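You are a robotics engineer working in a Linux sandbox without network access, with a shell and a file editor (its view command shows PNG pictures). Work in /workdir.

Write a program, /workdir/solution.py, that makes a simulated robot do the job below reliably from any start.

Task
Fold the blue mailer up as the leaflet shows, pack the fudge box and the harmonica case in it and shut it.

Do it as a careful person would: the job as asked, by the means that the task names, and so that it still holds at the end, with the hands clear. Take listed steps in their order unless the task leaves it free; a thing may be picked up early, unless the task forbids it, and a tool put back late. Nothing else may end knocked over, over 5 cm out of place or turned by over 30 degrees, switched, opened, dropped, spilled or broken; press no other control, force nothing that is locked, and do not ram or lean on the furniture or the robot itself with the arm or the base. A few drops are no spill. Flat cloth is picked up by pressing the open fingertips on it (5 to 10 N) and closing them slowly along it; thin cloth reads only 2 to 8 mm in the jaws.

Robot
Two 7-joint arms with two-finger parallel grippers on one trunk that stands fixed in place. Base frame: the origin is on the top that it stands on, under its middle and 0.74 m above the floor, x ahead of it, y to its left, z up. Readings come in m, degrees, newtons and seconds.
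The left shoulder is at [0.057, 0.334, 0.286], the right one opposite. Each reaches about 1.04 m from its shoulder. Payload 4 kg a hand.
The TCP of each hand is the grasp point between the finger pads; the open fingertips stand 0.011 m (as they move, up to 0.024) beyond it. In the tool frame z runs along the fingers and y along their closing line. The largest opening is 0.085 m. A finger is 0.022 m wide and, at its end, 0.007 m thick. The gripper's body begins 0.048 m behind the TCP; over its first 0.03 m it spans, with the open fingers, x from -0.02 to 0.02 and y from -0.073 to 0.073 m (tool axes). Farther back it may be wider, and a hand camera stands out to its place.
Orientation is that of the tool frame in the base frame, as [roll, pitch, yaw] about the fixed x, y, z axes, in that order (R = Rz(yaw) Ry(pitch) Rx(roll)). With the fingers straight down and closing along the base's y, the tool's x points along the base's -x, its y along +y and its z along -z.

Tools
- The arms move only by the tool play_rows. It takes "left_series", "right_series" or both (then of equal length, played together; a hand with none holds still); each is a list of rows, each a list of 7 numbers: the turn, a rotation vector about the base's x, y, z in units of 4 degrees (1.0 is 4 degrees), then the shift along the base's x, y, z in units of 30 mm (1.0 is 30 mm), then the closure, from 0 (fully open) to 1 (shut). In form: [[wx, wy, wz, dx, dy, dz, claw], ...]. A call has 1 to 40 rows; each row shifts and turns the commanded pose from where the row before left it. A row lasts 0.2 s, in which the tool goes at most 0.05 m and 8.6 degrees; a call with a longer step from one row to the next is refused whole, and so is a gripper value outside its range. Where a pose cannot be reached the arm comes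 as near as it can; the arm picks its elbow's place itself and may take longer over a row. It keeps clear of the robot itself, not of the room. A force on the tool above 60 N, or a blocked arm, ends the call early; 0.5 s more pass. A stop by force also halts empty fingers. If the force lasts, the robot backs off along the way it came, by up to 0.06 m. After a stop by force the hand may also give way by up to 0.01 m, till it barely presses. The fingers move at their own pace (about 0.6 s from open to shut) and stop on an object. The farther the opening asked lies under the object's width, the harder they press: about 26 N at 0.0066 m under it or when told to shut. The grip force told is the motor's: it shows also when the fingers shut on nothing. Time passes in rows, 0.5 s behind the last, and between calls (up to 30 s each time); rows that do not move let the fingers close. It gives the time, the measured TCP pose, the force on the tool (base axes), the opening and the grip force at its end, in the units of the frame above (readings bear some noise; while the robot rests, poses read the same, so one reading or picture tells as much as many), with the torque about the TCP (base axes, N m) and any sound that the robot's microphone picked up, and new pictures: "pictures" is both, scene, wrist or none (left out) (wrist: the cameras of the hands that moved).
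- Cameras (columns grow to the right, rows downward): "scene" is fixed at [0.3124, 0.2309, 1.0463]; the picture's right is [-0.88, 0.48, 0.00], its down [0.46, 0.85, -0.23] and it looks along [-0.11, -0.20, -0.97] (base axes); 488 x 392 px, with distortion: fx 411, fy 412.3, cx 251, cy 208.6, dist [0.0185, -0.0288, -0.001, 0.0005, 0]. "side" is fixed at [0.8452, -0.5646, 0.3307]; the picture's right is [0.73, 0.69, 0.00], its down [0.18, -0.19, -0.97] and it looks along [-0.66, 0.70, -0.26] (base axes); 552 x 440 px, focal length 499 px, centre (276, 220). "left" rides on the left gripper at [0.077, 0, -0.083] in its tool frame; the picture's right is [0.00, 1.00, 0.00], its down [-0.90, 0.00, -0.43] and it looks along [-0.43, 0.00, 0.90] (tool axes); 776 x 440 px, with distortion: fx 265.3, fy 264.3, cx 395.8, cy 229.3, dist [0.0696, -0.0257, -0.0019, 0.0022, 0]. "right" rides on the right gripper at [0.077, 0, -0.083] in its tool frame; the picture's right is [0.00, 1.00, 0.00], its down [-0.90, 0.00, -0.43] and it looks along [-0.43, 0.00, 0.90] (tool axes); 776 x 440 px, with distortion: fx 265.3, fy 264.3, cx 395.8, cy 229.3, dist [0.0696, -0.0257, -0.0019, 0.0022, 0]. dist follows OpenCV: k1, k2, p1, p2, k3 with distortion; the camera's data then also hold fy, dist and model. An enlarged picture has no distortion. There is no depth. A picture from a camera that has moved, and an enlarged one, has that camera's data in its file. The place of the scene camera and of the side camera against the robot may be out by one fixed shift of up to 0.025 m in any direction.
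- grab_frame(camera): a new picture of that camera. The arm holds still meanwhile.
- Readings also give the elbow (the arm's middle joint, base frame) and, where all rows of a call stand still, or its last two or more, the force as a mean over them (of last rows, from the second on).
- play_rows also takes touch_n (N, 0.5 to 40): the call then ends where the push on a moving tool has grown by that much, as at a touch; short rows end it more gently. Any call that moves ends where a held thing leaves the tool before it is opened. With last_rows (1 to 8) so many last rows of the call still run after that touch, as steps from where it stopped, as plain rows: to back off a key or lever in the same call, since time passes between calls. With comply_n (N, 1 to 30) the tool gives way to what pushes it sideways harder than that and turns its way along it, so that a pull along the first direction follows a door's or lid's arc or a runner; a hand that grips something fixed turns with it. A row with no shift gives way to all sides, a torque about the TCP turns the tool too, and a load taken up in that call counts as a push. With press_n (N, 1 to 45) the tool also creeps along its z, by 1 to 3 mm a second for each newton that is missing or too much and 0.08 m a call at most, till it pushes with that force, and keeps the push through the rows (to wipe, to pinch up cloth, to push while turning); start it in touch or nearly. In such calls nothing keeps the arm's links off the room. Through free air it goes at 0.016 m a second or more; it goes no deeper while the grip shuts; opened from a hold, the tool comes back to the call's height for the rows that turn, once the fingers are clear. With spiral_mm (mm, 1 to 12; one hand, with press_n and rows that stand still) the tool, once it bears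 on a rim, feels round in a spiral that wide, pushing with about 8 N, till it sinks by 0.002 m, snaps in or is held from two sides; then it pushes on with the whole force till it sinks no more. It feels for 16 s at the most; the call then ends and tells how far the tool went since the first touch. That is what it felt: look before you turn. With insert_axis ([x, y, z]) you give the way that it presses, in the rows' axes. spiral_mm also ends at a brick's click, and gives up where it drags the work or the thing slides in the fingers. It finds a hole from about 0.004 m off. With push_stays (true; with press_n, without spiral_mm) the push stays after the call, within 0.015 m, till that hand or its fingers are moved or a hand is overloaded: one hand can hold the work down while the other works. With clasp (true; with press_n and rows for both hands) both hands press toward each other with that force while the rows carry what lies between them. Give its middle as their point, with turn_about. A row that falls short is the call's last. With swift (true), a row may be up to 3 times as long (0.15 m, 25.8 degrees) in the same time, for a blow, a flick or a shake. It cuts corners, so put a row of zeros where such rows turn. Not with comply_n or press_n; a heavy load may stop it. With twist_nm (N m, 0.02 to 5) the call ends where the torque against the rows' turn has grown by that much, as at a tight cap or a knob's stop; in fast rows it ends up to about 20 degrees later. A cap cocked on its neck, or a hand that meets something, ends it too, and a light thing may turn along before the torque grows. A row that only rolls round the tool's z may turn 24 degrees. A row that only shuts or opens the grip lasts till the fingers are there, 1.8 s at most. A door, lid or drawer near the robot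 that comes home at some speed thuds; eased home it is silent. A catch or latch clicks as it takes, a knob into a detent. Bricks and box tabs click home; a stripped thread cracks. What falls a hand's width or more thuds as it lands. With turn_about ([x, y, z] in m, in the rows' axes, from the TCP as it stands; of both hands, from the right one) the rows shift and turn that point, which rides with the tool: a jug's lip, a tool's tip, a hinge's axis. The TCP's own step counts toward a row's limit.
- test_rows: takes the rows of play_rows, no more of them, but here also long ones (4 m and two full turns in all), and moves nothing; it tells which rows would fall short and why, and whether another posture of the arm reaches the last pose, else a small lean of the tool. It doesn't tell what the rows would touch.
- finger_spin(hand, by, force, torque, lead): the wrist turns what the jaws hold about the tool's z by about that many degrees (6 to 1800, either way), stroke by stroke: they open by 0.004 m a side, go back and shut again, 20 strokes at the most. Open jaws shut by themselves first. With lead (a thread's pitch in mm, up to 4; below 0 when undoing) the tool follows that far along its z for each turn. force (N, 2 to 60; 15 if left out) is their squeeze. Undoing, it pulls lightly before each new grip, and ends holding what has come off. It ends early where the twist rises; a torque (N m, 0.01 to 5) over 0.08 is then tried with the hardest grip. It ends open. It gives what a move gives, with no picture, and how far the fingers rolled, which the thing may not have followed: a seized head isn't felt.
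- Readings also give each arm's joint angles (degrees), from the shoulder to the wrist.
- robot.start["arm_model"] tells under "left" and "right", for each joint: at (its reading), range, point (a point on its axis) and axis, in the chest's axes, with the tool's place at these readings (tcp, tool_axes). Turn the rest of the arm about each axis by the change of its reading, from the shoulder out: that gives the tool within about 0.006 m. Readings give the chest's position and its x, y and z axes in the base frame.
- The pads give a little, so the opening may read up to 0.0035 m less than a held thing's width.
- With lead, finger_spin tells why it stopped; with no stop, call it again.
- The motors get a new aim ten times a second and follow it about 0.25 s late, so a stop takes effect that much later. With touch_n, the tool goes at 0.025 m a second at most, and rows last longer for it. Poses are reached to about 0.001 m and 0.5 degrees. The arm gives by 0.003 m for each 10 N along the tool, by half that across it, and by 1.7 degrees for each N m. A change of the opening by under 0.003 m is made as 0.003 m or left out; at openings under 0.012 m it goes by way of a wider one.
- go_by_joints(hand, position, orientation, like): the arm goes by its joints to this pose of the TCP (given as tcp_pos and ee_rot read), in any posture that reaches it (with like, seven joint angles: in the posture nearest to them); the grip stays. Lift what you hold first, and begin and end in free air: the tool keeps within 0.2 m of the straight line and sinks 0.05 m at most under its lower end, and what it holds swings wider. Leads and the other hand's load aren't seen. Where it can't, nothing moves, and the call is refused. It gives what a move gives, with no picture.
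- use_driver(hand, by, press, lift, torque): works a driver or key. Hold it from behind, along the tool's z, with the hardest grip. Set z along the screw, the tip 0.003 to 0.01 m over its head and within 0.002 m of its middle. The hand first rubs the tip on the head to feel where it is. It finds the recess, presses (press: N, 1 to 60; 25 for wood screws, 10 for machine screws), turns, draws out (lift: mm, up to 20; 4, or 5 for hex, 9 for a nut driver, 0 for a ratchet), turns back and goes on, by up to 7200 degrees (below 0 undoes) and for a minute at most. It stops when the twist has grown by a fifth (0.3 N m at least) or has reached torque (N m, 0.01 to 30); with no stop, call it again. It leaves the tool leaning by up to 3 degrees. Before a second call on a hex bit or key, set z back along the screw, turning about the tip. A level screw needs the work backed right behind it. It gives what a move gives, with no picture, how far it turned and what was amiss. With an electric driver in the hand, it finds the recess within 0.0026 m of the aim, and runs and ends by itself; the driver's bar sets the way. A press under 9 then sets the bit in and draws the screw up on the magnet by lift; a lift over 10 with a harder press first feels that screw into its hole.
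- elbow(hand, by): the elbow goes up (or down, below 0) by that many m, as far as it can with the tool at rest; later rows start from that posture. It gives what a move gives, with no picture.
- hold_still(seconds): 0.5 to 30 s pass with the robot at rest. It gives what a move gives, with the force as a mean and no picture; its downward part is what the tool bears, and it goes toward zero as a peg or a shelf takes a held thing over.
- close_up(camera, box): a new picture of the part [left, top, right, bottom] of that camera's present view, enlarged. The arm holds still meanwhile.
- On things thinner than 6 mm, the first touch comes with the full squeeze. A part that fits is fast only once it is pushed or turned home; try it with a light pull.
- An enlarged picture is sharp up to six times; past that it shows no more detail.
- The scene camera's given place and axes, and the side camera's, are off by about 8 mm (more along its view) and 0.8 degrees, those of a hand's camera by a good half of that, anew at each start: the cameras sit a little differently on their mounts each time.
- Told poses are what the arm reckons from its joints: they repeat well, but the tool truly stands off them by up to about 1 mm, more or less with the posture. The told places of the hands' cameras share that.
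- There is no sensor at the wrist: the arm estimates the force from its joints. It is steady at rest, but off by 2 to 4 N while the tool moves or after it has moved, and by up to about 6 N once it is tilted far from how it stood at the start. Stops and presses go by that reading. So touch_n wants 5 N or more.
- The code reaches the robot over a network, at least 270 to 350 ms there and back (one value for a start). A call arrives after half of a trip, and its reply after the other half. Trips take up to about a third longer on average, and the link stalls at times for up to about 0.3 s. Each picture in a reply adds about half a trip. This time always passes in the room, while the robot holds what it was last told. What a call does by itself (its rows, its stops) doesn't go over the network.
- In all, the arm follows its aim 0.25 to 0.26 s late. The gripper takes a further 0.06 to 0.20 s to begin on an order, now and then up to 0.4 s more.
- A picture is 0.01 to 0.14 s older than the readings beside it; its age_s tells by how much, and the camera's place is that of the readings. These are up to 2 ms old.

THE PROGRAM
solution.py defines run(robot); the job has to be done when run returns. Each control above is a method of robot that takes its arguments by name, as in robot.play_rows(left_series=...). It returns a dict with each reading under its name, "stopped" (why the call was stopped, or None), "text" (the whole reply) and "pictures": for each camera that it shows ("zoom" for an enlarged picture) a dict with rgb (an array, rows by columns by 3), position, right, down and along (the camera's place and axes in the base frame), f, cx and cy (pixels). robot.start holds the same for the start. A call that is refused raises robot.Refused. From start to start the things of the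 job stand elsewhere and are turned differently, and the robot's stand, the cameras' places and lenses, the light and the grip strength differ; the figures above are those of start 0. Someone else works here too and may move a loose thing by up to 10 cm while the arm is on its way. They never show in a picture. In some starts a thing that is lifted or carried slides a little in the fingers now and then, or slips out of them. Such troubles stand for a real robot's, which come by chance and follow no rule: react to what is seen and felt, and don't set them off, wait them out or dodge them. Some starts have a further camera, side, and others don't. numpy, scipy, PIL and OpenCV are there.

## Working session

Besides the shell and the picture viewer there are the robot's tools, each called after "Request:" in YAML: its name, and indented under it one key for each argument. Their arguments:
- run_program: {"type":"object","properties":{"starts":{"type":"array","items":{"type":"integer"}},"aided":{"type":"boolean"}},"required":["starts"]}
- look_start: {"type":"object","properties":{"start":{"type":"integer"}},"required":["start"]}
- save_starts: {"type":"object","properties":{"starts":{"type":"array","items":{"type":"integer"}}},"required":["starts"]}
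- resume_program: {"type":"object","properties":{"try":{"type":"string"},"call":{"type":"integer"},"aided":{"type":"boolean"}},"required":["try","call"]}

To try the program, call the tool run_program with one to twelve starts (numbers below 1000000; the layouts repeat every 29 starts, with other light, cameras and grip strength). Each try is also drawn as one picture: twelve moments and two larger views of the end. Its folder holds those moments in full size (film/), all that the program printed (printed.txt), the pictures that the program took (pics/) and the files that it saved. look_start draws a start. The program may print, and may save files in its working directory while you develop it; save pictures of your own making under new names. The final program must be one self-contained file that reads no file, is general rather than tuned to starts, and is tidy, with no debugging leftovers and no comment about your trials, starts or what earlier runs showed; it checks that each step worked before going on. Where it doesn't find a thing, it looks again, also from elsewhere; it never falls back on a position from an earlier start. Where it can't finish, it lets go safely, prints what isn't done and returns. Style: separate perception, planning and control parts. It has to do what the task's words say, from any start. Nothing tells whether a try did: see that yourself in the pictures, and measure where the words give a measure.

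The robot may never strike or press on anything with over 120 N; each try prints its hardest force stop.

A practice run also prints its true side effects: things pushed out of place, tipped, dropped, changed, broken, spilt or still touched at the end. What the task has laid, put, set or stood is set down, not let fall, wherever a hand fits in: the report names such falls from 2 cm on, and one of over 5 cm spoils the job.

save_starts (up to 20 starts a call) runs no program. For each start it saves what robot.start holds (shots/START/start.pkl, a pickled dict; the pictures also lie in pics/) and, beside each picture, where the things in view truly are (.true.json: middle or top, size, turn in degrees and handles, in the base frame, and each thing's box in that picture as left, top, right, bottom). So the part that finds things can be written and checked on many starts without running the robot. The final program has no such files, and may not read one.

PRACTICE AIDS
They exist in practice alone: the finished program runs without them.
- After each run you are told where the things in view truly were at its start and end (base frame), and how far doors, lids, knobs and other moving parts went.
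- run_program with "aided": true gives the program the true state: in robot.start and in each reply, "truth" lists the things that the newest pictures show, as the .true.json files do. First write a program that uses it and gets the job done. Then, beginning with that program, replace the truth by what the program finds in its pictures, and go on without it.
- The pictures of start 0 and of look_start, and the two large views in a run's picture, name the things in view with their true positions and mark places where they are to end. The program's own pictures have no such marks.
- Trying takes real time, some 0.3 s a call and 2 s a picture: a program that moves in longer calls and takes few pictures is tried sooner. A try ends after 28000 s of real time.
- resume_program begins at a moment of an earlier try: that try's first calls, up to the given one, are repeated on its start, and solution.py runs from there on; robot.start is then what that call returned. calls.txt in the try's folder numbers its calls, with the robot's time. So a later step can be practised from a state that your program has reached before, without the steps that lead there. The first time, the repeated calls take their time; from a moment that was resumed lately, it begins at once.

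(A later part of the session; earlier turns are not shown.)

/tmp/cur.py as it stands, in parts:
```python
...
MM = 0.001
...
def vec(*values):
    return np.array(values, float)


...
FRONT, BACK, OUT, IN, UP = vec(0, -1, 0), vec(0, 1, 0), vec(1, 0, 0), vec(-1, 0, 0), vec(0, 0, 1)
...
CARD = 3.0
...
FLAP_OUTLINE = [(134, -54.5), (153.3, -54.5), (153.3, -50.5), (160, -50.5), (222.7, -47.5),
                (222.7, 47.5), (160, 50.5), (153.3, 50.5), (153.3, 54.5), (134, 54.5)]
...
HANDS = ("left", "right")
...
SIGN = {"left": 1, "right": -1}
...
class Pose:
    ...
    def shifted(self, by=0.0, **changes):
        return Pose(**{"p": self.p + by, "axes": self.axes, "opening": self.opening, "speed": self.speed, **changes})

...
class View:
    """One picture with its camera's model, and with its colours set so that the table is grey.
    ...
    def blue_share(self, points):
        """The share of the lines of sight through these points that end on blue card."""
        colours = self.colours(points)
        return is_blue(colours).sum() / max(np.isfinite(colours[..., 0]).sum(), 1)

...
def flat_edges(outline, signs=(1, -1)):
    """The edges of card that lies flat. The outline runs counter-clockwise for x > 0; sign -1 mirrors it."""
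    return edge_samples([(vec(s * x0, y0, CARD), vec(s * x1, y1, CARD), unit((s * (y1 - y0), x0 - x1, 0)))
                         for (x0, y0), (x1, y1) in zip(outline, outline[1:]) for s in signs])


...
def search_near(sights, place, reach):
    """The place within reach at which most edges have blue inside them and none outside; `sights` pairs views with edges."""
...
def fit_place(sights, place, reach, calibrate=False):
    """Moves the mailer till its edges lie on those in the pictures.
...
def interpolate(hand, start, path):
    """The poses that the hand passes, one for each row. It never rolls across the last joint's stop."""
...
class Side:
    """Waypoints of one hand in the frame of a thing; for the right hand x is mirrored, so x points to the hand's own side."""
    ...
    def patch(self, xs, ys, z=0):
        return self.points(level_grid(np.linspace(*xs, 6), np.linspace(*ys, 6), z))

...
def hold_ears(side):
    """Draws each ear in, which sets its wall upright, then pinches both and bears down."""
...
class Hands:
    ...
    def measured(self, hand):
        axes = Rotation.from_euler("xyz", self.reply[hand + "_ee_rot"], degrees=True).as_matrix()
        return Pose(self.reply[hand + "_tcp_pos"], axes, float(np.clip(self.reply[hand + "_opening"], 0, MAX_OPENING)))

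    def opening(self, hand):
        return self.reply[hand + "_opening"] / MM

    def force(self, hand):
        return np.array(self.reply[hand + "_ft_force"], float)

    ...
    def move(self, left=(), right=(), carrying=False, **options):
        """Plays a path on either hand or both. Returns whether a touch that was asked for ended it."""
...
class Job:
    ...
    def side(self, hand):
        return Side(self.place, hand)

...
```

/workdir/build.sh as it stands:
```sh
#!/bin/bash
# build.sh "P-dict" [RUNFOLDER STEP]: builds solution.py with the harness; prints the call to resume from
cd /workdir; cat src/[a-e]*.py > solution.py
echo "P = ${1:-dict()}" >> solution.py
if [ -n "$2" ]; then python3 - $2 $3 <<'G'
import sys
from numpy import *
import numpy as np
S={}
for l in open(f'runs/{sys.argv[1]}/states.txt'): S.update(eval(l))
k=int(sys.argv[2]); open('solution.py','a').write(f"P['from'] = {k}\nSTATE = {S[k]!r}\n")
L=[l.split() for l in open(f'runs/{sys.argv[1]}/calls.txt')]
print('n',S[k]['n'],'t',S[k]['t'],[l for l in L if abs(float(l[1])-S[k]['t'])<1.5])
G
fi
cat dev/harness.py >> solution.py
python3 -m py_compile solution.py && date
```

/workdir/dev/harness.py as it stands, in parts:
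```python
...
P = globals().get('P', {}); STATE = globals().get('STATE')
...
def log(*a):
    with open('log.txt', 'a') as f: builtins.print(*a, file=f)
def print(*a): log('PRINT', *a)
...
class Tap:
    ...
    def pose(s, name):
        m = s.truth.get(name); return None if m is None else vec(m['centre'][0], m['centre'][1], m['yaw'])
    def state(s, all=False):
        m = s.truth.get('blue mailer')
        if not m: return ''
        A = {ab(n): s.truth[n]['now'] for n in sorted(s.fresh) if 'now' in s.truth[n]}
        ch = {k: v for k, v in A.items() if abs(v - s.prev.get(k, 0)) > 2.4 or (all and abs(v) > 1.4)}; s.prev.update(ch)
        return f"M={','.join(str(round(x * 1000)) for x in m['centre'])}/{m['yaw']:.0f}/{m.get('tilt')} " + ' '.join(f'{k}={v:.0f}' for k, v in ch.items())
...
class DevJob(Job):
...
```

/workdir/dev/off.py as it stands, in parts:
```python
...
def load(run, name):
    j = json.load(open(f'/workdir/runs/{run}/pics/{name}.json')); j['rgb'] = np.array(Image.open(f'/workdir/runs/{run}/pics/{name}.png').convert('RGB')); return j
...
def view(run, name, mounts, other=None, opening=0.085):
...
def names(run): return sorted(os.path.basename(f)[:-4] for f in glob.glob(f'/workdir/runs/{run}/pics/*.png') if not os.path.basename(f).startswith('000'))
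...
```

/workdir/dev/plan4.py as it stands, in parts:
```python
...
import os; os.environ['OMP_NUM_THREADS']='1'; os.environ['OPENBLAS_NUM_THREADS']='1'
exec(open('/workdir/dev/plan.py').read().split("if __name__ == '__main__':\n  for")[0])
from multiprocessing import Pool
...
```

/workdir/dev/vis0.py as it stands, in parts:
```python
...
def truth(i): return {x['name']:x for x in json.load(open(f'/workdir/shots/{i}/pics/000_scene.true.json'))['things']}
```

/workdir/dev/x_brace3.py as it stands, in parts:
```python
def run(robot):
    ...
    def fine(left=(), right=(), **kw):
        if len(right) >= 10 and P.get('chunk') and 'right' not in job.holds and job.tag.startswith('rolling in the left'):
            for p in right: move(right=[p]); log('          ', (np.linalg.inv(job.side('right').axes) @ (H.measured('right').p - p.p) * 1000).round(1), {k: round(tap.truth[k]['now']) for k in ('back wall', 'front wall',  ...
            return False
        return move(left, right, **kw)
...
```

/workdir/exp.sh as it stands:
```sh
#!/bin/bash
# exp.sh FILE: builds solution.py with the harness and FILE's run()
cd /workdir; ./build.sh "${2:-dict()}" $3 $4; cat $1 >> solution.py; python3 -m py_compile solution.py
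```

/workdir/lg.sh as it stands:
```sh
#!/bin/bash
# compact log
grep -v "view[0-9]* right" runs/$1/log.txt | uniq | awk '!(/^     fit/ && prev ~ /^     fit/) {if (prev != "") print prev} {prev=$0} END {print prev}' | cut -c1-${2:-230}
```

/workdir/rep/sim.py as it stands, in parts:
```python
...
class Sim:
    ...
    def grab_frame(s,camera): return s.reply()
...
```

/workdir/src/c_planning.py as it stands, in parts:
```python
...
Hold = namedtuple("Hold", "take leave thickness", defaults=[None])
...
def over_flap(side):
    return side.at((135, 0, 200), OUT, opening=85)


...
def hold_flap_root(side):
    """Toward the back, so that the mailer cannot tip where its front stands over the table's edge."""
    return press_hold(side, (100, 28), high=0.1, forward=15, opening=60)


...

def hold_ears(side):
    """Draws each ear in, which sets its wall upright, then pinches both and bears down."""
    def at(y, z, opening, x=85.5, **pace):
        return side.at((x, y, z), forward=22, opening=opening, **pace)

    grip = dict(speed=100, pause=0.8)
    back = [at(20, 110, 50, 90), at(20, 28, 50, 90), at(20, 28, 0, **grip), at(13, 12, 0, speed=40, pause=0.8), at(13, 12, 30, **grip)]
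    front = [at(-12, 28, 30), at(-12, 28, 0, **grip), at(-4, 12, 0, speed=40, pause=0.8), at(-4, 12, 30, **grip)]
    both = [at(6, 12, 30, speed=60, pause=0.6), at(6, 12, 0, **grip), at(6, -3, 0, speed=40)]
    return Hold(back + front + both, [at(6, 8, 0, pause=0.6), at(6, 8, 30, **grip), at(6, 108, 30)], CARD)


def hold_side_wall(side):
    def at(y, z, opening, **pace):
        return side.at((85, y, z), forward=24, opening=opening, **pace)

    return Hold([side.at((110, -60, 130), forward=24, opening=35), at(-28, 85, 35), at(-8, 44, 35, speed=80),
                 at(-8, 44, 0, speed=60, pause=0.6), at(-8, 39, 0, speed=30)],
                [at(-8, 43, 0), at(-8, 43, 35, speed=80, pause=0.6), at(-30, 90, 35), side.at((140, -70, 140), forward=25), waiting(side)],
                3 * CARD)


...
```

```bash
cd /workdir && ./lg.sh 082_start412 200 | grep -v "view\|bare" | sed "s/'//g; s/back wall/BW/; s/front wall/FW/; s/left back ear/LBE/; s/left front ear/LFE/; s/right back ear/RBE/; s/right front ear/RFE/" | head -42
```

```text
[0.245 0.109 0.022] [0.248 0.11  0.012] [-6.8 -1.8 32.1] M=271,11,2/90/0 BW=73 FW=78 LBE=88 RBE=91 RFE=83
== 7 rolling in the left side wall #0 t=380
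  #1 t=383 R l[-7,-2,32]w62.3 r[-1,-2,2]w50.4 M=271,11,2/90/0 LFE=83
           [0.2 0.2 0. ] {BW: 73, FW: 78, LBE: 88, LFE: 83, RBE: 91, RFE: 83}
  #2 t=385 R l[-7,-2,32]w62.3 r[-1,-1,0]w50.4 M=271,11,2/90/0 
           [ 0.   0.2 -0.1] {BW: 73, FW: 78, LBE: 88, LFE: 83, RBE: 91, RFE: 83}
  #3 t=388 R l[-6,-2,32]w62.3 r[-2,0,-2]w3.2 M=271,11,2/90/0 
           [-0.4  0.1 -0.2] {BW: 73, FW: 78, LBE: 89, LFE: 83, RBE: 91, RFE: 83}
  #4 t=390 R l[-6,-2,32]w62.3 r[-4,2,11]w3.2 M=271,11,2/90/0 BW=86
           [-0.3  1.6  5.5] {BW: 86, FW: 78, LBE: 89, LFE: 83, RBE: 91, RFE: 83}
  #5 t=393 R l[-6,-2,32]w62.3 r[0,0,2]w30.1 M=271,11,2/90/0 BW=81
           [-0.3  0.2  1.5] {BW: 81, FW: 78, LBE: 88, LFE: 83, RBE: 91, RFE: 83}
  #6 t=395 R l[-6,-2,32]w62.3 r[-3,0,-1]w30.1 M=271,11,2/90/0 
           [-0.3  0.5  0.2] {BW: 81, FW: 78, LBE: 88, LFE: 83, RBE: 91, RFE: 83}
  #7 t=398 R l[-6,-2,32]w62.3 r[-2,2,-1]w3.2 M=271,11,2/90/0 LFE=90
           [-0.8  0.6  0. ] {BW: 81, FW: 78, LBE: 88, LFE: 90, RBE: 91, RFE: 83}
  #8 t=400 R l[-6,-2,31]w62.3 r[1,1,8]w3.2 M=271,11,2/90/0 FW=92
           [-0.8 -1.1  4.2] {BW: 81, FW: 92, LBE: 88, LFE: 90, RBE: 91, RFE: 83}
  #9 t=403 R l[-6,-2,32]w62.3 r[0,-3,-1]w30.1 M=271,11,2/90/0 FW=85 LFE=83
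           [0.3 0.7 0.6] {BW: 81, FW: 85, LBE: 88, LFE: 83, RBE: 91, RFE: 83}
  #10 t=404 R l[-6,-2,32]w62.3 r[0,-2,0]w30.1 M=271,11,2/90/0 
           [-0.2  0.6  0.8] {BW: 81, FW: 85, LBE: 88, LFE: 83, RBE: 91, RFE: 83}
  #11 t=407 R l[-6,-2,32]w62.3 r[0,-2,0]w3.2 M=271,11,2/90/0 LFE=89
           [-0.3  0.9  0.2] {BW: 81, FW: 84, LBE: 89, LFE: 89, RBE: 91, RFE: 83}
  #12 t=408 R l[-6,-2,31]w62.3 r[-3,-2,22]w3.2 M=271,11,2/90/0 BW=88 FW=90
           [-0.6 -0.1  9.5] {BW: 88, FW: 90, LBE: 89, LFE: 89, RBE: 91, RFE: 83}
  #14 t=412 L l[-1,-1,0]w85.1 r[-1,-4,25]w3.2 M=271,11,2/90/0 
     fit (270.9,11.0,89.5) share 1.00 err(-0.1,0.0,-0.5)
  #18 t=432 L l[-1,-5,-1]w2.8 r[-1,-4,25]w2.8 M=271,11,2/90/0 RIW=70 ROW=9 RWT=10
  #22 t=455 L l[-2,-2,13]w16.4 r[-4,1,25]w3.2 M=271,12,2/90/0 RFE=90 RIW=122 ROW=90 RWT=51
  #23 t=457 L l[-2,1,14]w9.1 r[-3,1,25]w3.2 M=271,12,2/90/0 RWT=59
   #24 play_rows: heard: click, click
  #24 t=460 L l[-4,1,27]w13.3 r[-4,1,23]w3.2 M=271,12,2/90/0 RIW=89 RWT=92
  #25 t=462 L l[-3,3,20]w10.1 r[-3,1,24]w3.2 M=271,12,2/90/0 
== end #25 t=462 M=271,12,2/90/0 BW=88 FW=90 LBE=89 LFE=89 RBE=90 RFE=90 RIW=89 ROW=90 RWT=92
```

```bash
cd /workdir && ./exp.sh dev/x_brace3.py "{'tries':1,'live':1,'moves':1,'chunk':0,'from':7,'to':7, 'patch':'Job.fold_side = lambda s, h: s.brace()'}"
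```

```text
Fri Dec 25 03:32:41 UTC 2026
```

Request:
resume_program:
  try: "081_start412"
  call: 103
  aided: true

```text
start 412: the program ran to its end; ended at 405 s after 6 calls; force stops 0; side effects: gift box is still touched; gift box left front ear is still touched; gift box left back ear is still touched; gift box left side is still touched; picture: runs/083_start412/film.png
truly, at the start (base frame, m): blue mailer middle [0.166, 0.154, 0.002], turned 88.0 degrees; fudge box middle [0.069, -0.172, 0.011], turned -34.0 degrees; blue mailer inside top [0.162, 0.154, 0.003], turned 88.0 degrees; harmonica case middle [0.257, 0.479, 0.011], turned 123.0 degrees; blue mailer left front ear middle [0.247, 0.042, 0.002], turned to -0.0 degrees (shut 90.0, open 0.0); blue mailer front wall middle [0.252, 0.151, 0.002], turned to 0.0 degrees (shut 90.0, open 0.0); blue mailer left outer wall middle [0.162, 0.033, 0.002], turned to -0.0 degrees (shut 90.0, open 0.0); blue mailer left wall top middle [0.161, -0.003, 0.002], turned to 0.0 degrees (shut 90.0, open 0.0); blue mailer right front ear middle [0.255, 0.26, 0.002], turned to -0.0 degrees (shut 90.0, open 0.0); blue mailer left inner wall middle [0.16, -0.038, 0.002], turned to 0.0 degrees (shut 90.0, open 0.0); blue mailer right outer wall middle [0.17, 0.275, 0.002], turned to -0.0 degrees (shut 90.0, open 0.0); blue mailer left back ear middle [0.077, 0.048, 0.002], turned to 0.0 degrees (shut 90.0, open 0.0); blue mailer back wall middle [0.079, 0.157, 0.002], turned to -0.0 degrees (shut 90.0, open 0.0); blue mailer right wall top middle [0.171, 0.311, 0.002], turned to 0.0 degrees (shut 90.0, open 0.0); blue mailer right inner wall middle [0.173, 0.346, 0.002], turned to 0.0 degrees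 (shut 90.0, open 0.0); blue mailer right back ear middle [0.085, 0.266, 0.002], turned to 0.0 degrees (shut 90.0, open 0.0)
truly, at the end (base frame, m): blue mailer middle [0.272, 0.01, 0.002], turned 90.0 degrees; fudge box middle [0.265, -0.321, 0.011], turned 4.0 degrees; blue mailer inside top [0.268, 0.01, 0.003], turned 90.0 degrees; harmonica case middle [0.257, 0.479, 0.011], turned 123.0 degrees; blue mailer left front ear middle [0.302, -0.075, 0.033], turned to 89.3 degrees (shut 90.0, open 0.0); blue mailer left back ear middle [0.24, -0.075, 0.034], turned to 89.4 degrees (shut 90.0, open 0.0); blue mailer left outer wall middle [0.271, -0.111, 0.002], turned to 0.0 degrees (shut 90.0, open 0.0); blue mailer left wall top middle [0.271, -0.146, 0.002], turned to 0.4 degrees (shut 90.0, open 0.0); blue mailer front wall middle [0.326, 0.01, 0.034], turned to 89.8 degrees (shut 90.0, open 0.0); blue mailer back wall middle [0.217, 0.011, 0.034], turned to 87.7 degrees (shut 90.0, open 0.0); blue mailer left inner wall middle [0.271, -0.182, 0.002], turned to 0.4 degrees (shut 90.0, open 0.0); blue mailer left lid wing middle [0.212, -0.09, 0.119], turned to -0.6 degrees (shut 90.0, open 0.0); blue mailer right lid wing middle [0.213, 0.112, 0.119], turned to -0.1 degrees (shut 90.0, open 0.0); blue mailer lid middle [0.212, 0.011, 0.119], turned to -0.8 degrees (shut 90.0, open 0.0); blue mailer tuck flap middle [0.209, 0.011, 0.2], turned to 1.1 degrees (shut 90.0, open 0.0); blue mailer right back ear middle [0.241, 0.095, 0.034], turned to 91.4 degrees (shut 90.0, open 0.0)
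truly, parts that move: blue mailer left front ear turns from 90 (shut) to 0 (open) degrees: -0 at the start, -0 to 89.5 on the way, 89.3 at the end; blue mailer front wall turns from 90 (shut) to 0 (open) degrees: 0 at the start, 0 to 89.8 on the way, 89.8 at the end; blue mailer left outer wall turns from 90 (shut) to 0 (open) degrees: -0 at the start, -0 to -0 on the way, 0 at the end; blue mailer left wall top turns from 90 (shut) to 0 (open) degrees: 0 at the start, 0 to 0.4 on the way, 0.4 at the end; blue mailer right front ear turns from 90 (shut) to 0 (open) degrees: -0 at the start, -0 to 83.4 on the way, 83.4 at the end; blue mailer left inner wall turns from 90 (shut) to 0 (open) degrees: 0 at the start, 0 to 0.4 on the way, 0.4 at the end; blue mailer right outer wall turns from 90 (shut) to 0 (open) degrees: -0 at the start, -0 to -0 on the way, 0 at the end; blue mailer left back ear turns from 90 (shut) to 0 (open) degrees: 0 at the start, 0 to 89.4 on the way, 89.4 at the end
```

```bash
cd /workdir && ./lg.sh 083_start412 200 | grep -v "view\|bare" | head; cat runs/083_start412/calls.txt | tail -9
```

```text
[0.245 0.109 0.022] [0.248 0.11  0.012] [-6.8 -1.8 32.1] M=271,11,2/90/0 BW=73 FW=78 LBE=88 RBE=91 RFE=83
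== 7 rolling in the left side wall #0 t=380
  #2 t=398 R l[-6,-2,32]w62.3 r[-2,-2,22]w2.8 M=271,10,2/90/0 BW=88 FW=90 LFE=89
  #4 t=401 L l[-1,-2,-2]w84.7 r[-1,-4,23]w2.8 M=272,10,2/90/0 
     fit (271.2,10.8,89.4) share 1.00 err(-0.8,0.8,-0.6)
== end #6 t=405 M=272,10,2/90/0 BW=88 FW=90 LBE=89 LFE=89 RBE=91
101 376.8 s play_rows
102 379.7 s play_rows
103 380.1 s grab_frame
104 390.7 s play_rows
105 397.6 s play_rows
106 399.5 s play_rows
107 401.4 s play_rows
108 404.6 s play_rows
109 404.9 s grab_frame
```

```bash
cd /workdir && cat > dev/x_state.py <<'E'
def run(robot):
    job = DevJob(robot); H = job.hands; tap = job.tap
    log(tap.state(True), [(h, H.measured(h).p * 1000, H.force(h), H.opening(h)) for h in HANDS])
    H.aim['left'].opening = .06; H.aim['right'].opening = 0; p = H.aim['left']
    for dz in (.005, .01, .02, .04, .1): H.move(left=[p.shifted(UP * dz)]); log(tap.state(True))
E
./exp.sh dev/x_state.py "{'tries':1,'live':1,'moves':1}"
```

```text
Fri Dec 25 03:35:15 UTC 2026
```

Request:
resume_program:
  try: "081_start412"
  call: 105
  aided: true

```text
start 412: the program ran to its end; ended at 406 s after 6 calls; force stops 0; side effects: gift box is still touched; gift box left front ear is still touched; gift box left back ear is still touched; gift box left side is still touched; picture: runs/084_start412/film.png
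truly, at the start (base frame, m): blue mailer middle [0.166, 0.154, 0.002], turned 88.0 degrees; fudge box middle [0.069, -0.172, 0.011], turned -34.0 degrees; blue mailer inside top [0.162, 0.154, 0.003], turned 88.0 degrees; harmonica case middle [0.257, 0.479, 0.011], turned 123.0 degrees; blue mailer left front ear middle [0.247, 0.042, 0.002], turned to -0.0 degrees (shut 90.0, open 0.0); blue mailer front wall middle [0.252, 0.151, 0.002], turned to 0.0 degrees (shut 90.0, open 0.0); blue mailer left outer wall middle [0.162, 0.033, 0.002], turned to -0.0 degrees (shut 90.0, open 0.0); blue mailer left wall top middle [0.161, -0.003, 0.002], turned to 0.0 degrees (shut 90.0, open 0.0); blue mailer right front ear middle [0.255, 0.26, 0.002], turned to -0.0 degrees (shut 90.0, open 0.0); blue mailer left inner wall middle [0.16, -0.038, 0.002], turned to 0.0 degrees (shut 90.0, open 0.0); blue mailer right outer wall middle [0.17, 0.275, 0.002], turned to -0.0 degrees (shut 90.0, open 0.0); blue mailer left back ear middle [0.077, 0.048, 0.002], turned to 0.0 degrees (shut 90.0, open 0.0); blue mailer back wall middle [0.079, 0.157, 0.002], turned to -0.0 degrees (shut 90.0, open 0.0); blue mailer right wall top middle [0.171, 0.311, 0.002], turned to 0.0 degrees (shut 90.0, open 0.0); blue mailer right inner wall middle [0.173, 0.346, 0.002], turned to 0.0 degrees (shut 90.0, open 0.0); blue mailer right back ear middle [0.085, 0.266, 0.002], turned to 0.0 degrees (shut 90.0, open 0.0)
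truly, at the end (base frame, m): blue mailer middle [0.267, 0.01, 0.002], turned 88.0 degrees; fudge box middle [0.265, -0.321, 0.011], turned 4.0 degrees; blue mailer inside top [0.263, 0.01, 0.003], turned 88.0 degrees; harmonica case middle [0.257, 0.479, 0.011], turned 123.0 degrees; blue mailer left front ear middle [0.293, -0.076, 0.032], turned to 88.9 degrees (shut 90.0, open 0.0); blue mailer right lid wing middle [0.212, 0.113, 0.119], turned to -1.2 degrees (shut 90.0, open 0.0); blue mailer left back ear middle [0.233, -0.075, 0.033], turned to 88.6 degrees (shut 90.0, open 0.0); blue mailer left outer wall middle [0.263, -0.111, 0.002], turned to 0.0 degrees (shut 90.0, open 0.0); blue mailer left wall top middle [0.262, -0.147, 0.002], turned to 0.4 degrees (shut 90.0, open 0.0); blue mailer right back ear middle [0.238, 0.095, 0.033], turned to 91.4 degrees (shut 90.0, open 0.0); blue mailer front wall middle [0.319, 0.008, 0.034], turned to 92.5 degrees (shut 90.0, open 0.0); blue mailer lid middle [0.209, 0.012, 0.119], turned to -0.0 degrees (shut 90.0, open 0.0); blue mailer right front ear middle [0.299, 0.097, 0.032], turned to 83.4 degrees (shut 90.0, open 0.0); blue mailer back wall middle [0.212, 0.012, 0.034], turned to 88.2 degrees (shut 90.0, open 0.0); blue mailer left inner wall middle [0.261, -0.182, 0.002], turned to 0.4 degrees (shut 90.0, open 0.0); blue mailer left lid wing middle [0.206, -0.089, 0.119], turned to -0.6 degrees (shut 90.0, open 0.0)
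truly, parts that move: blue mailer left front ear turns from 90 (shut) to 0 (open) degrees: -0 at the start, -0 to 89.4 on the way, 88.9 at the end; blue mailer front wall turns from 90 (shut) to 0 (open) degrees: 0 at the start, 0 to 92.6 on the way, 92.5 at the end; blue mailer left outer wall turns from 90 (shut) to 0 (open) degrees: -0 at the start, -0 to -0 on the way, 0 at the end; blue mailer left wall top turns from 90 (shut) to 0 (open) degrees: 0 at the start, 0 to 0.4 on the way, 0.4 at the end; blue mailer right front ear turns from 90 (shut) to 0 (open) degrees: -0 at the start, -0 to 83.4 on the way, 83.4 at the end; blue mailer left inner wall turns from 90 (shut) to 0 (open) degrees: 0 at the start, 0 to 0.4 on the way, 0.4 at the end; blue mailer right outer wall turns from 90 (shut) to 0 (open) degrees: -0 at the start, -0 to -0 on the way, 0 at the end; blue mailer left back ear turns from 90 (shut) to 0 (open) degrees: 0 at the start, 0 to 88.6 on the way, 88.6 at the end
```

```bash
cd /workdir && cat runs/084_start412/log.txt
```

```text
M=268,10,2/88/0 BW=88 FW=93 LBE=88 LFE=89 RBE=91 RFE=83 [('left', array([245.2, 109. ,  22.2]), array([-6.5, -2.5, 31.8]), 62.6), ('right', array([275.8, -76.2,  29.3]), array([ 4.4, -6.7, 19.5]), 3.2)]
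  #1 t=399 L l[-5,-4,20]w61.9 r[4,-7,19]w3.2 M=268,10,2/88/0 
M=268,10,2/88/0 BW=88 FW=93 LBE=88 LFE=89 RBE=91 RFE=83
  #2 t=400 L l[-5,-3,8]w60.5 r[4,-6,20]w3.2 M=268,10,2/88/0 
M=268,10,2/88/0 BW=88 FW=93 LBE=88 LFE=89 RBE=91 RFE=83
  #4 t=403 L l[0,0,-2]w59.5 r[-1,-2,2]w3.2 M=267,10,2/88/0 
M=267,10,2/88/0 BW=88 FW=92 LBE=89 LFE=89 RBE=91 RFE=83
  #5 t=404 L l[-1,0,-2]w59.5 r[-1,-2,1]w3.2 M=267,10,2/88/0 
M=267,10,2/88/0 BW=88 FW=92 LBE=89 LFE=89 RBE=91 RFE=83
  #6 t=405 L l[-1,-1,-1]w59.5 r[-1,-2,1]w3.2 M=267,10,2/88/0 
M=267,10,2/88/0 BW=88 FW=92 LBE=89 LFE=89 RBE=91 RFE=83
```

```bash
cd /workdir && cat > dev/x_brace4.py <<'E'
def run(robot):
    job = DevJob(robot); H = job.hands; tap = job.tap
    job.place = vec(*P['place']); H.aim['left'].opening = .06
    log(tap.state(True), [(h, H.measured(h).p * 1000, H.force(h), H.opening(h)) for h in HANDS])
    steps = interpolate('right', H.aim['right'], hold_ears(job.side('right')).take); log(len(steps))
    def show(): log('          ', [round(tap.truth[k]['now']) for k in ('back wall', 'front wall', 'left back ear', 'left front ear', 'right back ear', 'right front ear')], (H.measured('right').p * 1000).round(1), (H.aim['right'].p * 1000).round(1))
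    for a, b in zip(P['cuts'], P['cuts'][1:]): H.move(right=steps[a:b]); show()
    robot.grab_frame(camera='right')
E
./exp.sh dev/x_brace4.py "{'tries':1,'live':1,'moves':1,'place':(.2678,.0075,87.5),'cuts':[0,14,21,28,35,41,48,54,58,64,70]}"
```

```text
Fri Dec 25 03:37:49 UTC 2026
```

Request:
resume_program:
  try: "081_start412"
  call: 123
  aided: true

```text
start 412: the program ran to its end; ended at 465 s after 11 calls; force stops 0; side effects: gift box is still touched; gift box left back ear is still touched; gift box right side is still touched; gift box left front ear is still touched; picture: runs/085_start412/film.png
truly, at the start (base frame, m): blue mailer middle [0.166, 0.154, 0.002], turned 88.0 degrees; fudge box middle [0.069, -0.172, 0.011], turned -34.0 degrees; blue mailer inside top [0.162, 0.154, 0.003], turned 88.0 degrees; harmonica case middle [0.257, 0.479, 0.011], turned 123.0 degrees; blue mailer left front ear middle [0.247, 0.042, 0.002], turned to -0.0 degrees (shut 90.0, open 0.0); blue mailer front wall middle [0.252, 0.151, 0.002], turned to 0.0 degrees (shut 90.0, open 0.0); blue mailer left outer wall middle [0.162, 0.033, 0.002], turned to -0.0 degrees (shut 90.0, open 0.0); blue mailer left wall top middle [0.161, -0.003, 0.002], turned to 0.0 degrees (shut 90.0, open 0.0); blue mailer right front ear middle [0.255, 0.26, 0.002], turned to -0.0 degrees (shut 90.0, open 0.0); blue mailer left inner wall middle [0.16, -0.038, 0.002], turned to 0.0 degrees (shut 90.0, open 0.0); blue mailer right outer wall middle [0.17, 0.275, 0.002], turned to -0.0 degrees (shut 90.0, open 0.0); blue mailer left back ear middle [0.077, 0.048, 0.002], turned to 0.0 degrees (shut 90.0, open 0.0); blue mailer back wall middle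 [0.079, 0.157, 0.002], turned to -0.0 degrees (shut 90.0, open 0.0); blue mailer right wall top middle [0.171, 0.311, 0.002], turned to 0.0 degrees (shut 90.0, open 0.0); blue mailer right inner wall middle [0.173, 0.346, 0.002], turned to 0.0 degrees (shut 90.0, open 0.0); blue mailer right back ear middle [0.085, 0.266, 0.002], turned to 0.0 degrees (shut 90.0, open 0.0)
truly, at the end (base frame, m): blue mailer middle [0.275, 0.008, 0.002], turned 91.0 degrees; fudge box middle [0.265, -0.321, 0.011], turned 4.0 degrees; blue mailer inside top [0.271, 0.008, 0.003], turned 91.0 degrees; harmonica case middle [0.257, 0.479, 0.011], turned 123.0 degrees; blue mailer right back ear middle [0.236, 0.092, 0.037], turned to 91.3 degrees (shut 90.0, open 0.0); blue mailer left back ear middle [0.238, -0.078, 0.037], turned to 86.9 degrees (shut 90.0, open 0.0); blue mailer right outer wall middle [0.274, 0.129, 0.001], turned to -0.1 degrees (shut 90.0, open 0.0); blue mailer left front ear middle [0.308, -0.082, 0.033], turned to 75.7 degrees (shut 90.0, open 0.0); blue mailer left outer wall middle [0.276, -0.113, 0.002], turned to 0.4 degrees (shut 90.0, open 0.0); blue mailer right front ear middle [0.305, 0.096, 0.033], turned to 83.3 degrees (shut 90.0, open 0.0); blue mailer right wall top middle [0.273, 0.165, 0.001], turned to 0.7 degrees (shut 90.0, open 0.0); blue mailer left wall top middle [0.277, -0.149, 0.002], turned to 0.3 degrees (shut 90.0, open 0.0); blue mailer right inner wall middle [0.273, 0.2, 0.002], turned to -0.0 degrees (shut 90.0, open 0.0); blue mailer back wall middle [0.214, 0.008, 0.033], turned to 77.1 degrees (shut 90.0, open 0.0); blue mailer left lid wing middle [0.194, -0.094, 0.116], turned to -0.6 degrees (shut 90.0, open 0.0);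 blue mailer right lid wing middle [0.192, 0.108, 0.116], turned to -0.6 degrees (shut 90.0, open 0.0)
truly, parts that move: blue mailer left front ear turns from 90 (shut) to 0 (open) degrees: -0 at the start, -0 to 89.4 on the way, 75.7 at the end; blue mailer front wall turns from 90 (shut) to 0 (open) degrees: 0 at the start, 0 to 92.6 on the way, 87.4 at the end; blue mailer left outer wall turns from 90 (shut) to 0 (open) degrees: -0 at the start, -0 to 0.4 on the way, 0.4 at the end; blue mailer left wall top turns from 90 (shut) to 0 (open) degrees: 0 at the start, 0 to 0.4 on the way, 0.3 at the end; blue mailer right front ear turns from 90 (shut) to 0 (open) degrees: -0 at the start, -0 to 83.4 on the way, 83.3 at the end; blue mailer left inner wall turns from 90 (shut) to 0 (open) degrees: 0 at the start, 0 to 0.4 on the way, 0.3 at the end; blue mailer right outer wall turns from 90 (shut) to 0 (open) degrees: -0 at the start, -0.1 to 0.2 on the way, -0.1 at the end; blue mailer left back ear turns from 90 (shut) to 0 (open) degrees: 0 at the start, 0 to 89.4 on the way, 86.9 at the end
```

```bash
cd /workdir && cat runs/085_start412/log.txt
```

```text
M=267,8,2/88/0 BW=81 FW=85 LBE=88 RBE=91 RFE=83 [('left', array([247.6, 108.9,  22.8]), array([-2.8,  1.6, 29.3]), 61.9), ('right', array([ 261.1, -126.8,  210.4]), array([-1.5,  1.7,  1.6]), 85.1)]
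66
  #1 t=442 R l[-3,2,29]w61.9 r[-1,-2,1]w49.7 M=267,8,2/88/0 LFE=83
           [81, 85, 88, 83, 91, 83] [253.1 -81.5  50.1] [251.8 -81.9  47.6]
  #2 t=445 R l[-3,1,31]w61.9 r[-3,-2,-2]w2.8 M=268,8,2/88/0 
           [81, 85, 89, 83, 91, 83] [253.9 -76.9  51.5] [253.2 -77.4  50.5]
  #3 t=447 R l[-2,1,31]w61.9 r[-9,-3,21]w2.8 M=268,8,2/88/0 BW=90
           [90, 85, 89, 83, 91, 83] [258.6 -77.1  44.3] [260.2 -77.7  34.5]
  #4 t=450 R l[-3,0,30]w61.9 r[-4,-2,1]w30.8 M=269,8,2/89/0 BW=81 FW=66 LFE=61
           [81, 66, 88, 61, 91, 83] [283.5 -79.6  52.4] [284.9 -78.8  50. ]
  #5 t=453 R l[-2,0,30]w61.9 r[-8,-4,6]w0.0 M=271,8,2/89/0 LFE=80
           [81, 65, 88, 80, 91, 83] [282.6 -79.1  55.1] [285.1 -78.8  50.5]
  #6 t=455 R l[-2,1,30]w61.9 r[-6,-4,39]w0.0 M=271,8,2/89/0 BW=77 FW=70
           [77, 70, 88, 82, 91, 83] [277.9 -77.6  52.4] [277.1 -78.5  34.5]
  #7 t=458 R l[-2,1,28]w61.9 r[-7,-6,10]w31.8 M=274,8,2/91/0 FW=91 LFE=51
           [76, 91, 88, 51, 91, 83] [274.6 -80.   38.3] [276.9 -78.5  34. ]
  #8 t=460 R l[-2,1,28]w61.9 r[0,-1,-2]w30.1 M=275,8,2/91/0 LFE=59
           [76, 90, 88, 59, 91, 83] [267.9 -78.2  36.5] [266.9 -78.   34. ]
  #9 t=463 R l[-2,1,28]w61.9 r[-7,-4,4]w3.2 M=275,8,2/91/0 FW=87 LFE=76
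           [75, 87, 87, 76, 91, 83] [264.2 -78.9  38.3] [267.1 -78.1  34.5]
  #10 t=464 R l[-2,1,28]w61.9 r[-12,-9,42]w3.2 M=275,8,2/91/0 
           [77, 87, 87, 76, 91, 83] [264.1 -79.1  37. ] [267.1 -78.1  19.5]
```

```bash
cd /workdir && python3 - <<'E'
p='src/c_planning.py'; s=open(p).read()
a=s.index('def hold_ears(side):'); b=s.index('def hold_side_wall')
s=s[:a]+'''def hold_ears(side):
    """Draws each ear in, clear of the other one, which sets its wall upright; then pinches both and bears down."""
    def at(y, z, opening, x=85.5, forward=12, **pace):
        return side.at((x, y, z), forward=forward, opening=opening, **pace)

    def both(z, opening, **pace):
        return at(6, z, opening, forward=22, **pace)

    grip, draw = dict(speed=100, pause=0.8), dict(speed=40, pause=0.8)
    back = [at(25, 110, 50, 90), at(25, 28, 50, 90), at(25, 28, 0, **grip), at(19, 13, 0, **draw), at(19, 13, 40, 88, **grip)]
    front = [at(-17, 28, 40, 88, speed=100), at(-17, 28, 0, **grip), at(-10, 13, 0, **draw), at(-10, 13, 40, 88, **grip)]
    pinch = [both(12, 40, speed=60, pause=0.6), both(12, 0, **grip), both(-3, 0, speed=40)]
    return Hold(back + front + pinch, [both(8, 0, pause=0.6), both(8, 30, **grip), both(108, 30)], CARD)


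'''+s[b:]
open(p,'w').write(s)
E
cat > dev/x_brace5.py <<'E'
def run(robot):
    job = DevJob(robot); H = job.hands; tap = job.tap
    H.aim['left'].opening = .06; job.place = tap.pose('blue mailer'); job.holds['left'] = hold_flap_root, hold_flap_root(job.side('left')).leave
    def show(): log('          ', [round(tap.truth[k]['now']) for k in ('back wall', 'front wall', 'left back ear', 'left front ear')], ((H.measured('right').p - H.aim['right'].p) * 1000).round(1))
    show()
    for k, e in enumerate(P['errs']):
        job.place = tap.pose('blue mailer') + vec(e[0] * MM, e[1] * MM, 0); log('== err', e)
        take, leave, _ = hold_ears(job.side('right'))
        for part in ([take[:4], take[4:8], take[8:]] if k % 2 == 0 else [take]): H.move(right=part); show()
        H.move(right=leave + [over_flap(job.side('right'))]); show()
E
./exp.sh dev/x_brace5.py "{'tries':1,'live':1,'moves':1,'errs':[(0,0),(2,2),(-2,-2),(2,-2),(-2,2)]}"
```

```text
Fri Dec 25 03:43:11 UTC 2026
```

Request:
resume_program:
  try: "081_start412"
  call: 103
  aided: true

```text
start 412: the program crashed; ended at 380 s after 0 calls; force stops 0; side effects: gift box is still touched; gift box right side is still touched; picture: runs/086_start412/film.png
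truly, at the start (base frame, m): blue mailer middle [0.166, 0.154, 0.002], turned 88.0 degrees; fudge box middle [0.069, -0.172, 0.011], turned -34.0 degrees; blue mailer inside top [0.162, 0.154, 0.003], turned 88.0 degrees; harmonica case middle [0.257, 0.479, 0.011], turned 123.0 degrees; blue mailer left front ear middle [0.247, 0.042, 0.002], turned to -0.0 degrees (shut 90.0, open 0.0); blue mailer front wall middle [0.252, 0.151, 0.002], turned to 0.0 degrees (shut 90.0, open 0.0); blue mailer left outer wall middle [0.162, 0.033, 0.002], turned to -0.0 degrees (shut 90.0, open 0.0); blue mailer left wall top middle [0.161, -0.003, 0.002], turned to 0.0 degrees (shut 90.0, open 0.0); blue mailer right front ear middle [0.255, 0.26, 0.002], turned to -0.0 degrees (shut 90.0, open 0.0); blue mailer left inner wall middle [0.16, -0.038, 0.002], turned to 0.0 degrees (shut 90.0, open 0.0); blue mailer right outer wall middle [0.17, 0.275, 0.002], turned to -0.0 degrees (shut 90.0, open 0.0); blue mailer left back ear middle [0.077, 0.048, 0.002], turned to 0.0 degrees (shut 90.0, open 0.0); blue mailer back wall middle [0.079, 0.157, 0.002], turned to -0.0 degrees (shut 90.0, open 0.0); blue mailer right wall top middle [0.171, 0.311, 0.002], turned to 0.0 degrees (shut 90.0, open 0.0); blue mailer right inner wall middle [0.173, 0.346, 0.002], turned to 0.0 degrees (shut 90.0, open 0.0); blue mailer right back ear middle [0.085, 0.266, 0.002], turned to 0.0 degrees (shut 90.0, open 0.0)
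truly, at the end (base frame, m): blue mailer middle [0.271, 0.011, 0.002], turned 90.0 degrees; fudge box middle [0.265, -0.321, 0.011], turned 4.0 degrees; blue mailer inside top [0.267, 0.011, 0.003], turned 90.0 degrees; harmonica case middle [0.257, 0.479, 0.011], turned 123.0 degrees; blue mailer right back ear middle [0.231, 0.095, 0.038], turned to 91.4 degrees (shut 90.0, open 0.0); blue mailer right outer wall middle [0.271, 0.132, 0.001], turned to -0.0 degrees (shut 90.0, open 0.0); blue mailer right front ear middle [0.308, 0.098, 0.037], turned to 83.4 degrees (shut 90.0, open 0.0); blue mailer right wall top middle [0.271, 0.167, 0.002], turned to 0.6 degrees (shut 90.0, open 0.0); blue mailer right inner wall middle [0.272, 0.203, 0.002], turned to 0.0 degrees (shut 90.0, open 0.0); blue mailer back wall middle [0.207, 0.011, 0.033], turned to 73.3 degrees (shut 90.0, open 0.0); blue mailer right lid wing middle [0.182, 0.112, 0.114], turned to -0.1 degrees (shut 90.0, open 0.0); blue mailer front wall middle [0.331, 0.01, 0.033], turned to 77.7 degrees (shut 90.0, open 0.0); blue mailer left lid wing middle [0.181, -0.09, 0.114], turned to -0.7 degrees (shut 90.0, open 0.0); blue mailer lid middle [0.182, 0.011, 0.114], turned to -1.0 degrees (shut 90.0, open 0.0); blue mailer tuck flap middle [0.158, 0.011, 0.191], turned to 1.1 degrees (shut 90.0, open 0.0); blue mailer left back ear middle [0.23, -0.075, 0.038], turned to 88.2 degrees (shut 90.0, open 0.0)
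truly, parts that move: blue mailer left front ear turns from 90 (shut) to 0 (open) degrees: -0 at the start, -0 to -0 on the way, -0 at the end; blue mailer front wall turns from 90 (shut) to 0 (open) degrees: 0 at the start, 0 to 77.7 on the way, 77.7 at the end; blue mailer left outer wall turns from 90 (shut) to 0 (open) degrees: -0 at the start, -0 to -0 on the way, -0 at the end; blue mailer left wall top turns from 90 (shut) to 0 (open) degrees: 0 at the start, 0 to 0 on the way, 0 at the end; blue mailer right front ear turns from 90 (shut) to 0 (open) degrees: -0 at the start, -0 to 83.4 on the way, 83.4 at the end; blue mailer left inner wall turns from 90 (shut) to 0 (open) degrees: 0 at the start, 0 to 0 on the way, 0 at the end; blue mailer right outer wall turns from 90 (shut) to 0 (open) degrees: -0 at the start, -0 to -0 on the way, -0 at the end; blue mailer left back ear turns from 90 (shut) to 0 (open) degrees: 0 at the start, 0 to 88.2 on the way, 88.2 at the end
Traceback (most recent call last):
  File "solution.py", line 1658, in run
    show()
    ~~~~^^
  File "solution.py", line 1657, in show
    def show(): log('          ', [round(tap.truth[k]['now']) for k in ('back wall', 'front wall', 'left back ear', 'left front ear')], ((H.measured('right').p - H.aim['right'].p) * 1000).round(1))
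                                         ~~~~~~~~~^^^
KeyError: 'left front ear'
```

```bash
cd /workdir && cat runs/086_start412/log.txt | sed 's/ l\[[^ ]*//' | cut -c1-60 | paste - -
```

```text
cat: runs/086_start412/log.txt: No such file or directory
```

```bash
cd /workdir && sed -i "s/round(tap.truth\[k\]\['now'\])/round(tap.truth.get(k, {'now': 0})['now'])/" dev/x_brace5.py && ./exp.sh dev/x_brace5.py "{'tries':1,'live':1,'moves':1,'errs':[(0,0),(2,2),(-2,-2),(2,-2),(-2,2)]}"
```

```text
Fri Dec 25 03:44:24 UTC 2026
```

Request:
resume_program:
  try: "081_start412"
  call: 103
  aided: true

```text
start 412: the program ran to its end; ended at 493 s after 18 calls; force stops 0; side effects: gift box is still touched; gift box right side is still touched; picture: runs/087_start412/film.png
truly, at the start (base frame, m): blue mailer middle [0.166, 0.154, 0.002], turned 88.0 degrees; fudge box middle [0.069, -0.172, 0.011], turned -34.0 degrees; blue mailer inside top [0.162, 0.154, 0.003], turned 88.0 degrees; harmonica case middle [0.257, 0.479, 0.011], turned 123.0 degrees; blue mailer left front ear middle [0.247, 0.042, 0.002], turned to -0.0 degrees (shut 90.0, open 0.0); blue mailer front wall middle [0.252, 0.151, 0.002], turned to 0.0 degrees (shut 90.0, open 0.0); blue mailer left outer wall middle [0.162, 0.033, 0.002], turned to -0.0 degrees (shut 90.0, open 0.0); blue mailer left wall top middle [0.161, -0.003, 0.002], turned to 0.0 degrees (shut 90.0, open 0.0); blue mailer right front ear middle [0.255, 0.26, 0.002], turned to -0.0 degrees (shut 90.0, open 0.0); blue mailer left inner wall middle [0.16, -0.038, 0.002], turned to 0.0 degrees (shut 90.0, open 0.0); blue mailer right outer wall middle [0.17, 0.275, 0.002], turned to -0.0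 degrees (shut 90.0, open 0.0); blue mailer left back ear middle [0.077, 0.048, 0.002], turned to 0.0 degrees (shut 90.0, open 0.0); blue mailer back wall middle [0.079, 0.157, 0.002], turned to -0.0 degrees (shut 90.0, open 0.0); blue mailer right wall top middle [0.171, 0.311, 0.002], turned to 0.0 degrees (shut 90.0, open 0.0); blue mailer right inner wall middle [0.173, 0.346, 0.002], turned to 0.0 degrees (shut 90.0, open 0.0); blue mailer right back ear middle [0.085, 0.266, 0.002], turned to 0.0 degrees (shut 90.0, open 0.0)
truly, at the end (base frame, m): blue mailer middle [0.273, 0.009, 0.002], turned 90.0 degrees; fudge box middle [0.265, -0.321, 0.011], turned 4.0 degrees; blue mailer inside top [0.269, 0.009, 0.003], turned 90.0 degrees; harmonica case middle [0.257, 0.479, 0.011], turned 123.0 degrees; blue mailer right back ear middle [0.238, 0.094, 0.036], turned to 91.3 degrees (shut 90.0, open 0.0); blue mailer right outer wall middle [0.273, 0.13, 0.002], turned to -0.0 degrees (shut 90.0, open 0.0); blue mailer right front ear middle [0.306, 0.097, 0.035], turned to 83.3 degrees (shut 90.0, open 0.0); blue mailer right wall top middle [0.273, 0.166, 0.002], turned to 0.5 degrees (shut 90.0, open 0.0); blue mailer right inner wall middle [0.273, 0.202, 0.002], turned to -0.0 degrees (shut 90.0, open 0.0); blue mailer back wall middle [0.214, 0.01, 0.034], turned to 81.1 degrees (shut 90.0, open 0.0); blue mailer right lid wing middle [0.2, 0.111, 0.117], turned to -1.3 degrees (shut 90.0, open 0.0); blue mailer left lid wing middle [0.2, -0.091, 0.117], turned to -0.6 degrees (shut 90.0, open 0.0); blue mailer front wall middle [0.33, 0.009, 0.034], turned to 84.7 degrees (shut 90.0, open 0.0); blue mailer lid middle [0.2, 0.01, 0.117], turned to -0.6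 degrees (shut 90.0, open 0.0); blue mailer tuck flap middle [0.187, 0.01, 0.198], turned to 1.0 degrees (shut 90.0, open 0.0); blue mailer left back ear middle [0.238, -0.076, 0.036], turned to 88.2 degrees (shut 90.0, open 0.0)
truly, parts that move: blue mailer left front ear turns from 90 (shut) to 0 (open) degrees: -0 at the start, -0 to 91.2 on the way, 91.1 at the end; blue mailer front wall turns from 90 (shut) to 0 (open) degrees: 0 at the start, 0 to 92.6 on the way, 84.7 at the end; blue mailer left outer wall turns from 90 (shut) to 0 (open) degrees: -0 at the start, -0 to 0.1 on the way, 0.1 at the end; blue mailer left wall top turns from 90 (shut) to 0 (open) degrees: 0 at the start, 0 to 0.4 on the way, 0.3 at the end; blue mailer right front ear turns from 90 (shut) to 0 (open) degrees: -0 at the start, -0 to 83.4 on the way, 83.3 at the end; blue mailer left inner wall turns from 90 (shut) to 0 (open) degrees: 0 at the start, 0 to 0 on the way, 0 at the end; blue mailer right outer wall turns from 90 (shut) to 0 (open) degrees: -0 at the start, -0 to 0.2 on the way, -0 at the end; blue mailer left back ear turns from 90 (shut) to 0 (open) degrees: 0 at the start, 0 to 91.1 on the way, 88.2 at the end
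```

```bash
cd /workdir && cat runs/087_start412/log.txt | sed 's/ l\[[^ ]*//; s/ [LRBF]*[WE]=[-0-9]*//g' | tr -s ' ' | cut -c1-70
```

```text
 [73, 78, 88, 0] [0. 0. 0.]
== err (0, 0)
 #1 t=387 R r[-3,-1,11]w2.8 M=271,10,2/90/0
 [86, 78, 90, 83] [ 0.5 -0.3 4.4]
 #2 t=392 R r[0,-1,8]w2.8 M=271,10,2/90/0
 [81, 92, 88, 90] [ 0.9 -0.1 3.5]
 #3 t=397 R r[-4,-2,23]w3.2 M=272,10,2/90/0
 [87, 89, 90, 90] [ 0.9 -0.1 9.5]
 #4 t=403 R r[-2,-1,-1]w84.7 M=272,10,2/90/0
 [81, 85, 88, 90] [ 0.2 -1.4 0.4]
== err (2, 2)
 #6 t=419 R r[-1,-1,22]w3.2 M=272,10,2/90/0
 [87, 90, 91, 91] [-0.1 -0.1 9.5]
 #7 t=425 R r[-1,0,0]w85.1 M=272,10,2/90/0
 [81, 85, 88, 91] [ 0. -1.2 0.8]
== err (-2, -2)
 #8 t=431 R r[-5,4,17]w3.2 M=273,10,2/90/0
 [91, 85, 89, 83] [-0.4 2.1 7.4]
 #9 t=436 R r[2,2,17]w3.2 M=273,10,2/90/0
 [81, 93, 88, 90] [1.9 1.9 8.4]
 #10 t=441 R r[-3,0,21]w3.2 M=273,10,2/90/0
 [87, 89, 88, 89] [0.4 1.2 9.7]
 #11 t=448 R r[2,1,-2]w85.1 M=273,10,2/90/0
 [81, 85, 88, 89] [-0.8 -0.9 1. ]
== err (2, -2)
 #13 t=464 R r[-2,-1,23]w3.2 M=273,9,2/90/0
 [88, 90, 88, 88] [-0.2 0.8 9.4]
 #14 t=470 R r[0,-1,1]w85.1 M=273,9,2/90/0
 [81, 85, 88, 88] [-0.7 -0.9 1.1]
== err (-2, 2)
 #15 t=476 R r[-3,-2,18]w3.2 M=273,9,2/90/0
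 [92, 85, 90, 83] [-1.1 -0.7 7.7]
 #16 t=481 R r[2,-8,18]w3.2 M=273,9,2/90/0
 [81, 93, 88, 91] [ 2.5 -0.3 9.2]
 #17 t=487 R r[0,-3,21]w3.2 M=273,9,2/90/0
 [88, 90, 91, 91] [-0.2 0.1 9.6]
 #18 t=493 R r[0,0,-3]w85.1 M=273,9,2/90/0
 [81, 85, 88, 91] [-0.4 -0.4 2. ]
```

```bash
cd /workdir && cat >> dev/off.py <<'E'
import pickle, cv2
def pview(f):
    d = pickle.load(open(f, 'rb')); pic = dict(d['pic']); pic['rgb'] = cv2.imdecode(np.frombuffer(pic['rgb'], np.uint8), 1)
    v = View(d['cam'], pic, np.pad(d['mount'], (0, 7 - len(d['mount'])))); m = np.unpackbits(d['mask'])[:v.rgb[..., 0].size].reshape(v.rgb.shape[:2]) > 0
    v.rgb[m] = np.nan; return v, d
def tplace(d, name='blue mailer'):
    m = d['truth'][name]; return vec(m['centre'][0], m['centre'][1], m['yaw'])
E
cat > /tmp/t.py <<'E'
import sys; sys.path.insert(0,'/workdir/dev')
from off import *
def chk(v,place):
    s=Side(place,'left'); return [round(v.blue_share(p),2) for p in (s.patch((92,116),(78,82),143), s.patch((45,75),(-66,-63),60))]
run='081_start412'; N=names(run)
m={'left':np.array([-1.2, .7, 7, -2.9, 2.1, 2.8, 600]) / 1000}
place=vec(.27,.01,90)
for n in '112_left 121_left 143_left 155_left 165_left 177_left 187_left'.split():
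    v=view(run,n,m); h=v.camera; e=flat_edges(FLAP_OUTLINE,[SIGN[h]])
    rough=search_near([(v,e)],place,.024); place,share=fit_place([(v,e)],rough,.006); print(n,chk(v,place))
out=[]
for r in sorted(glob.glob('runs/0[5-8]*/log.txt')):
    L=open(r).read(); i=L.find('== 7 rolling in the left')
    if i<0: continue
    k=re.search(r'view(\d+) left',L[i:])
    if not k: continue
    try: v,d=pview(r.replace('log.txt',f'view{int(k.group(1)):03d}.pkl'))
    except Exception as e: continue
    if d['place'] is None or 'back wall' not in d['truth']: continue
    e=flat_edges(FLAP_OUTLINE,[1]); place,share=fit_place([(v,e)],search_near([(v,e)],d['place'],.024),.006)
    out.append(f"{r[5:-8].replace('start','')} {d['truth']['back wall']['now']:.0f}/{d['truth']['front wall']['now']:.0f} {chk(v,place)}")
print(len(out)); print('; '.join(o for o in out if '[0.0, 0.0]' not in o.replace('np.float64(','').replace(')','')).replace('np.float64','')); print(sorted(set(o.split()[1] for o in out)))
E
python3 /tmp/t.py | sed 's/np.float64//g'
```

```text
112_left [(0.0), (0.0)]
121_left [(1.0), (1.0)]
143_left [(0.0), (0.0)]
155_left [(0.0), (0.0)]
165_left [(0.0), (0.0)]
177_left [(1.0), (0.0)]
187_left [(0.0), (0.0)]
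55

['88/90', '89/85', '89/89', '89/90', '90/87', '90/88', '90/89', '90/90', '90/91', '90/93', '91/84', '91/86', '91/87', '91/88', '91/90', '91/91', '92/86', '92/88', '92/90', '92/91', '92/92']
```

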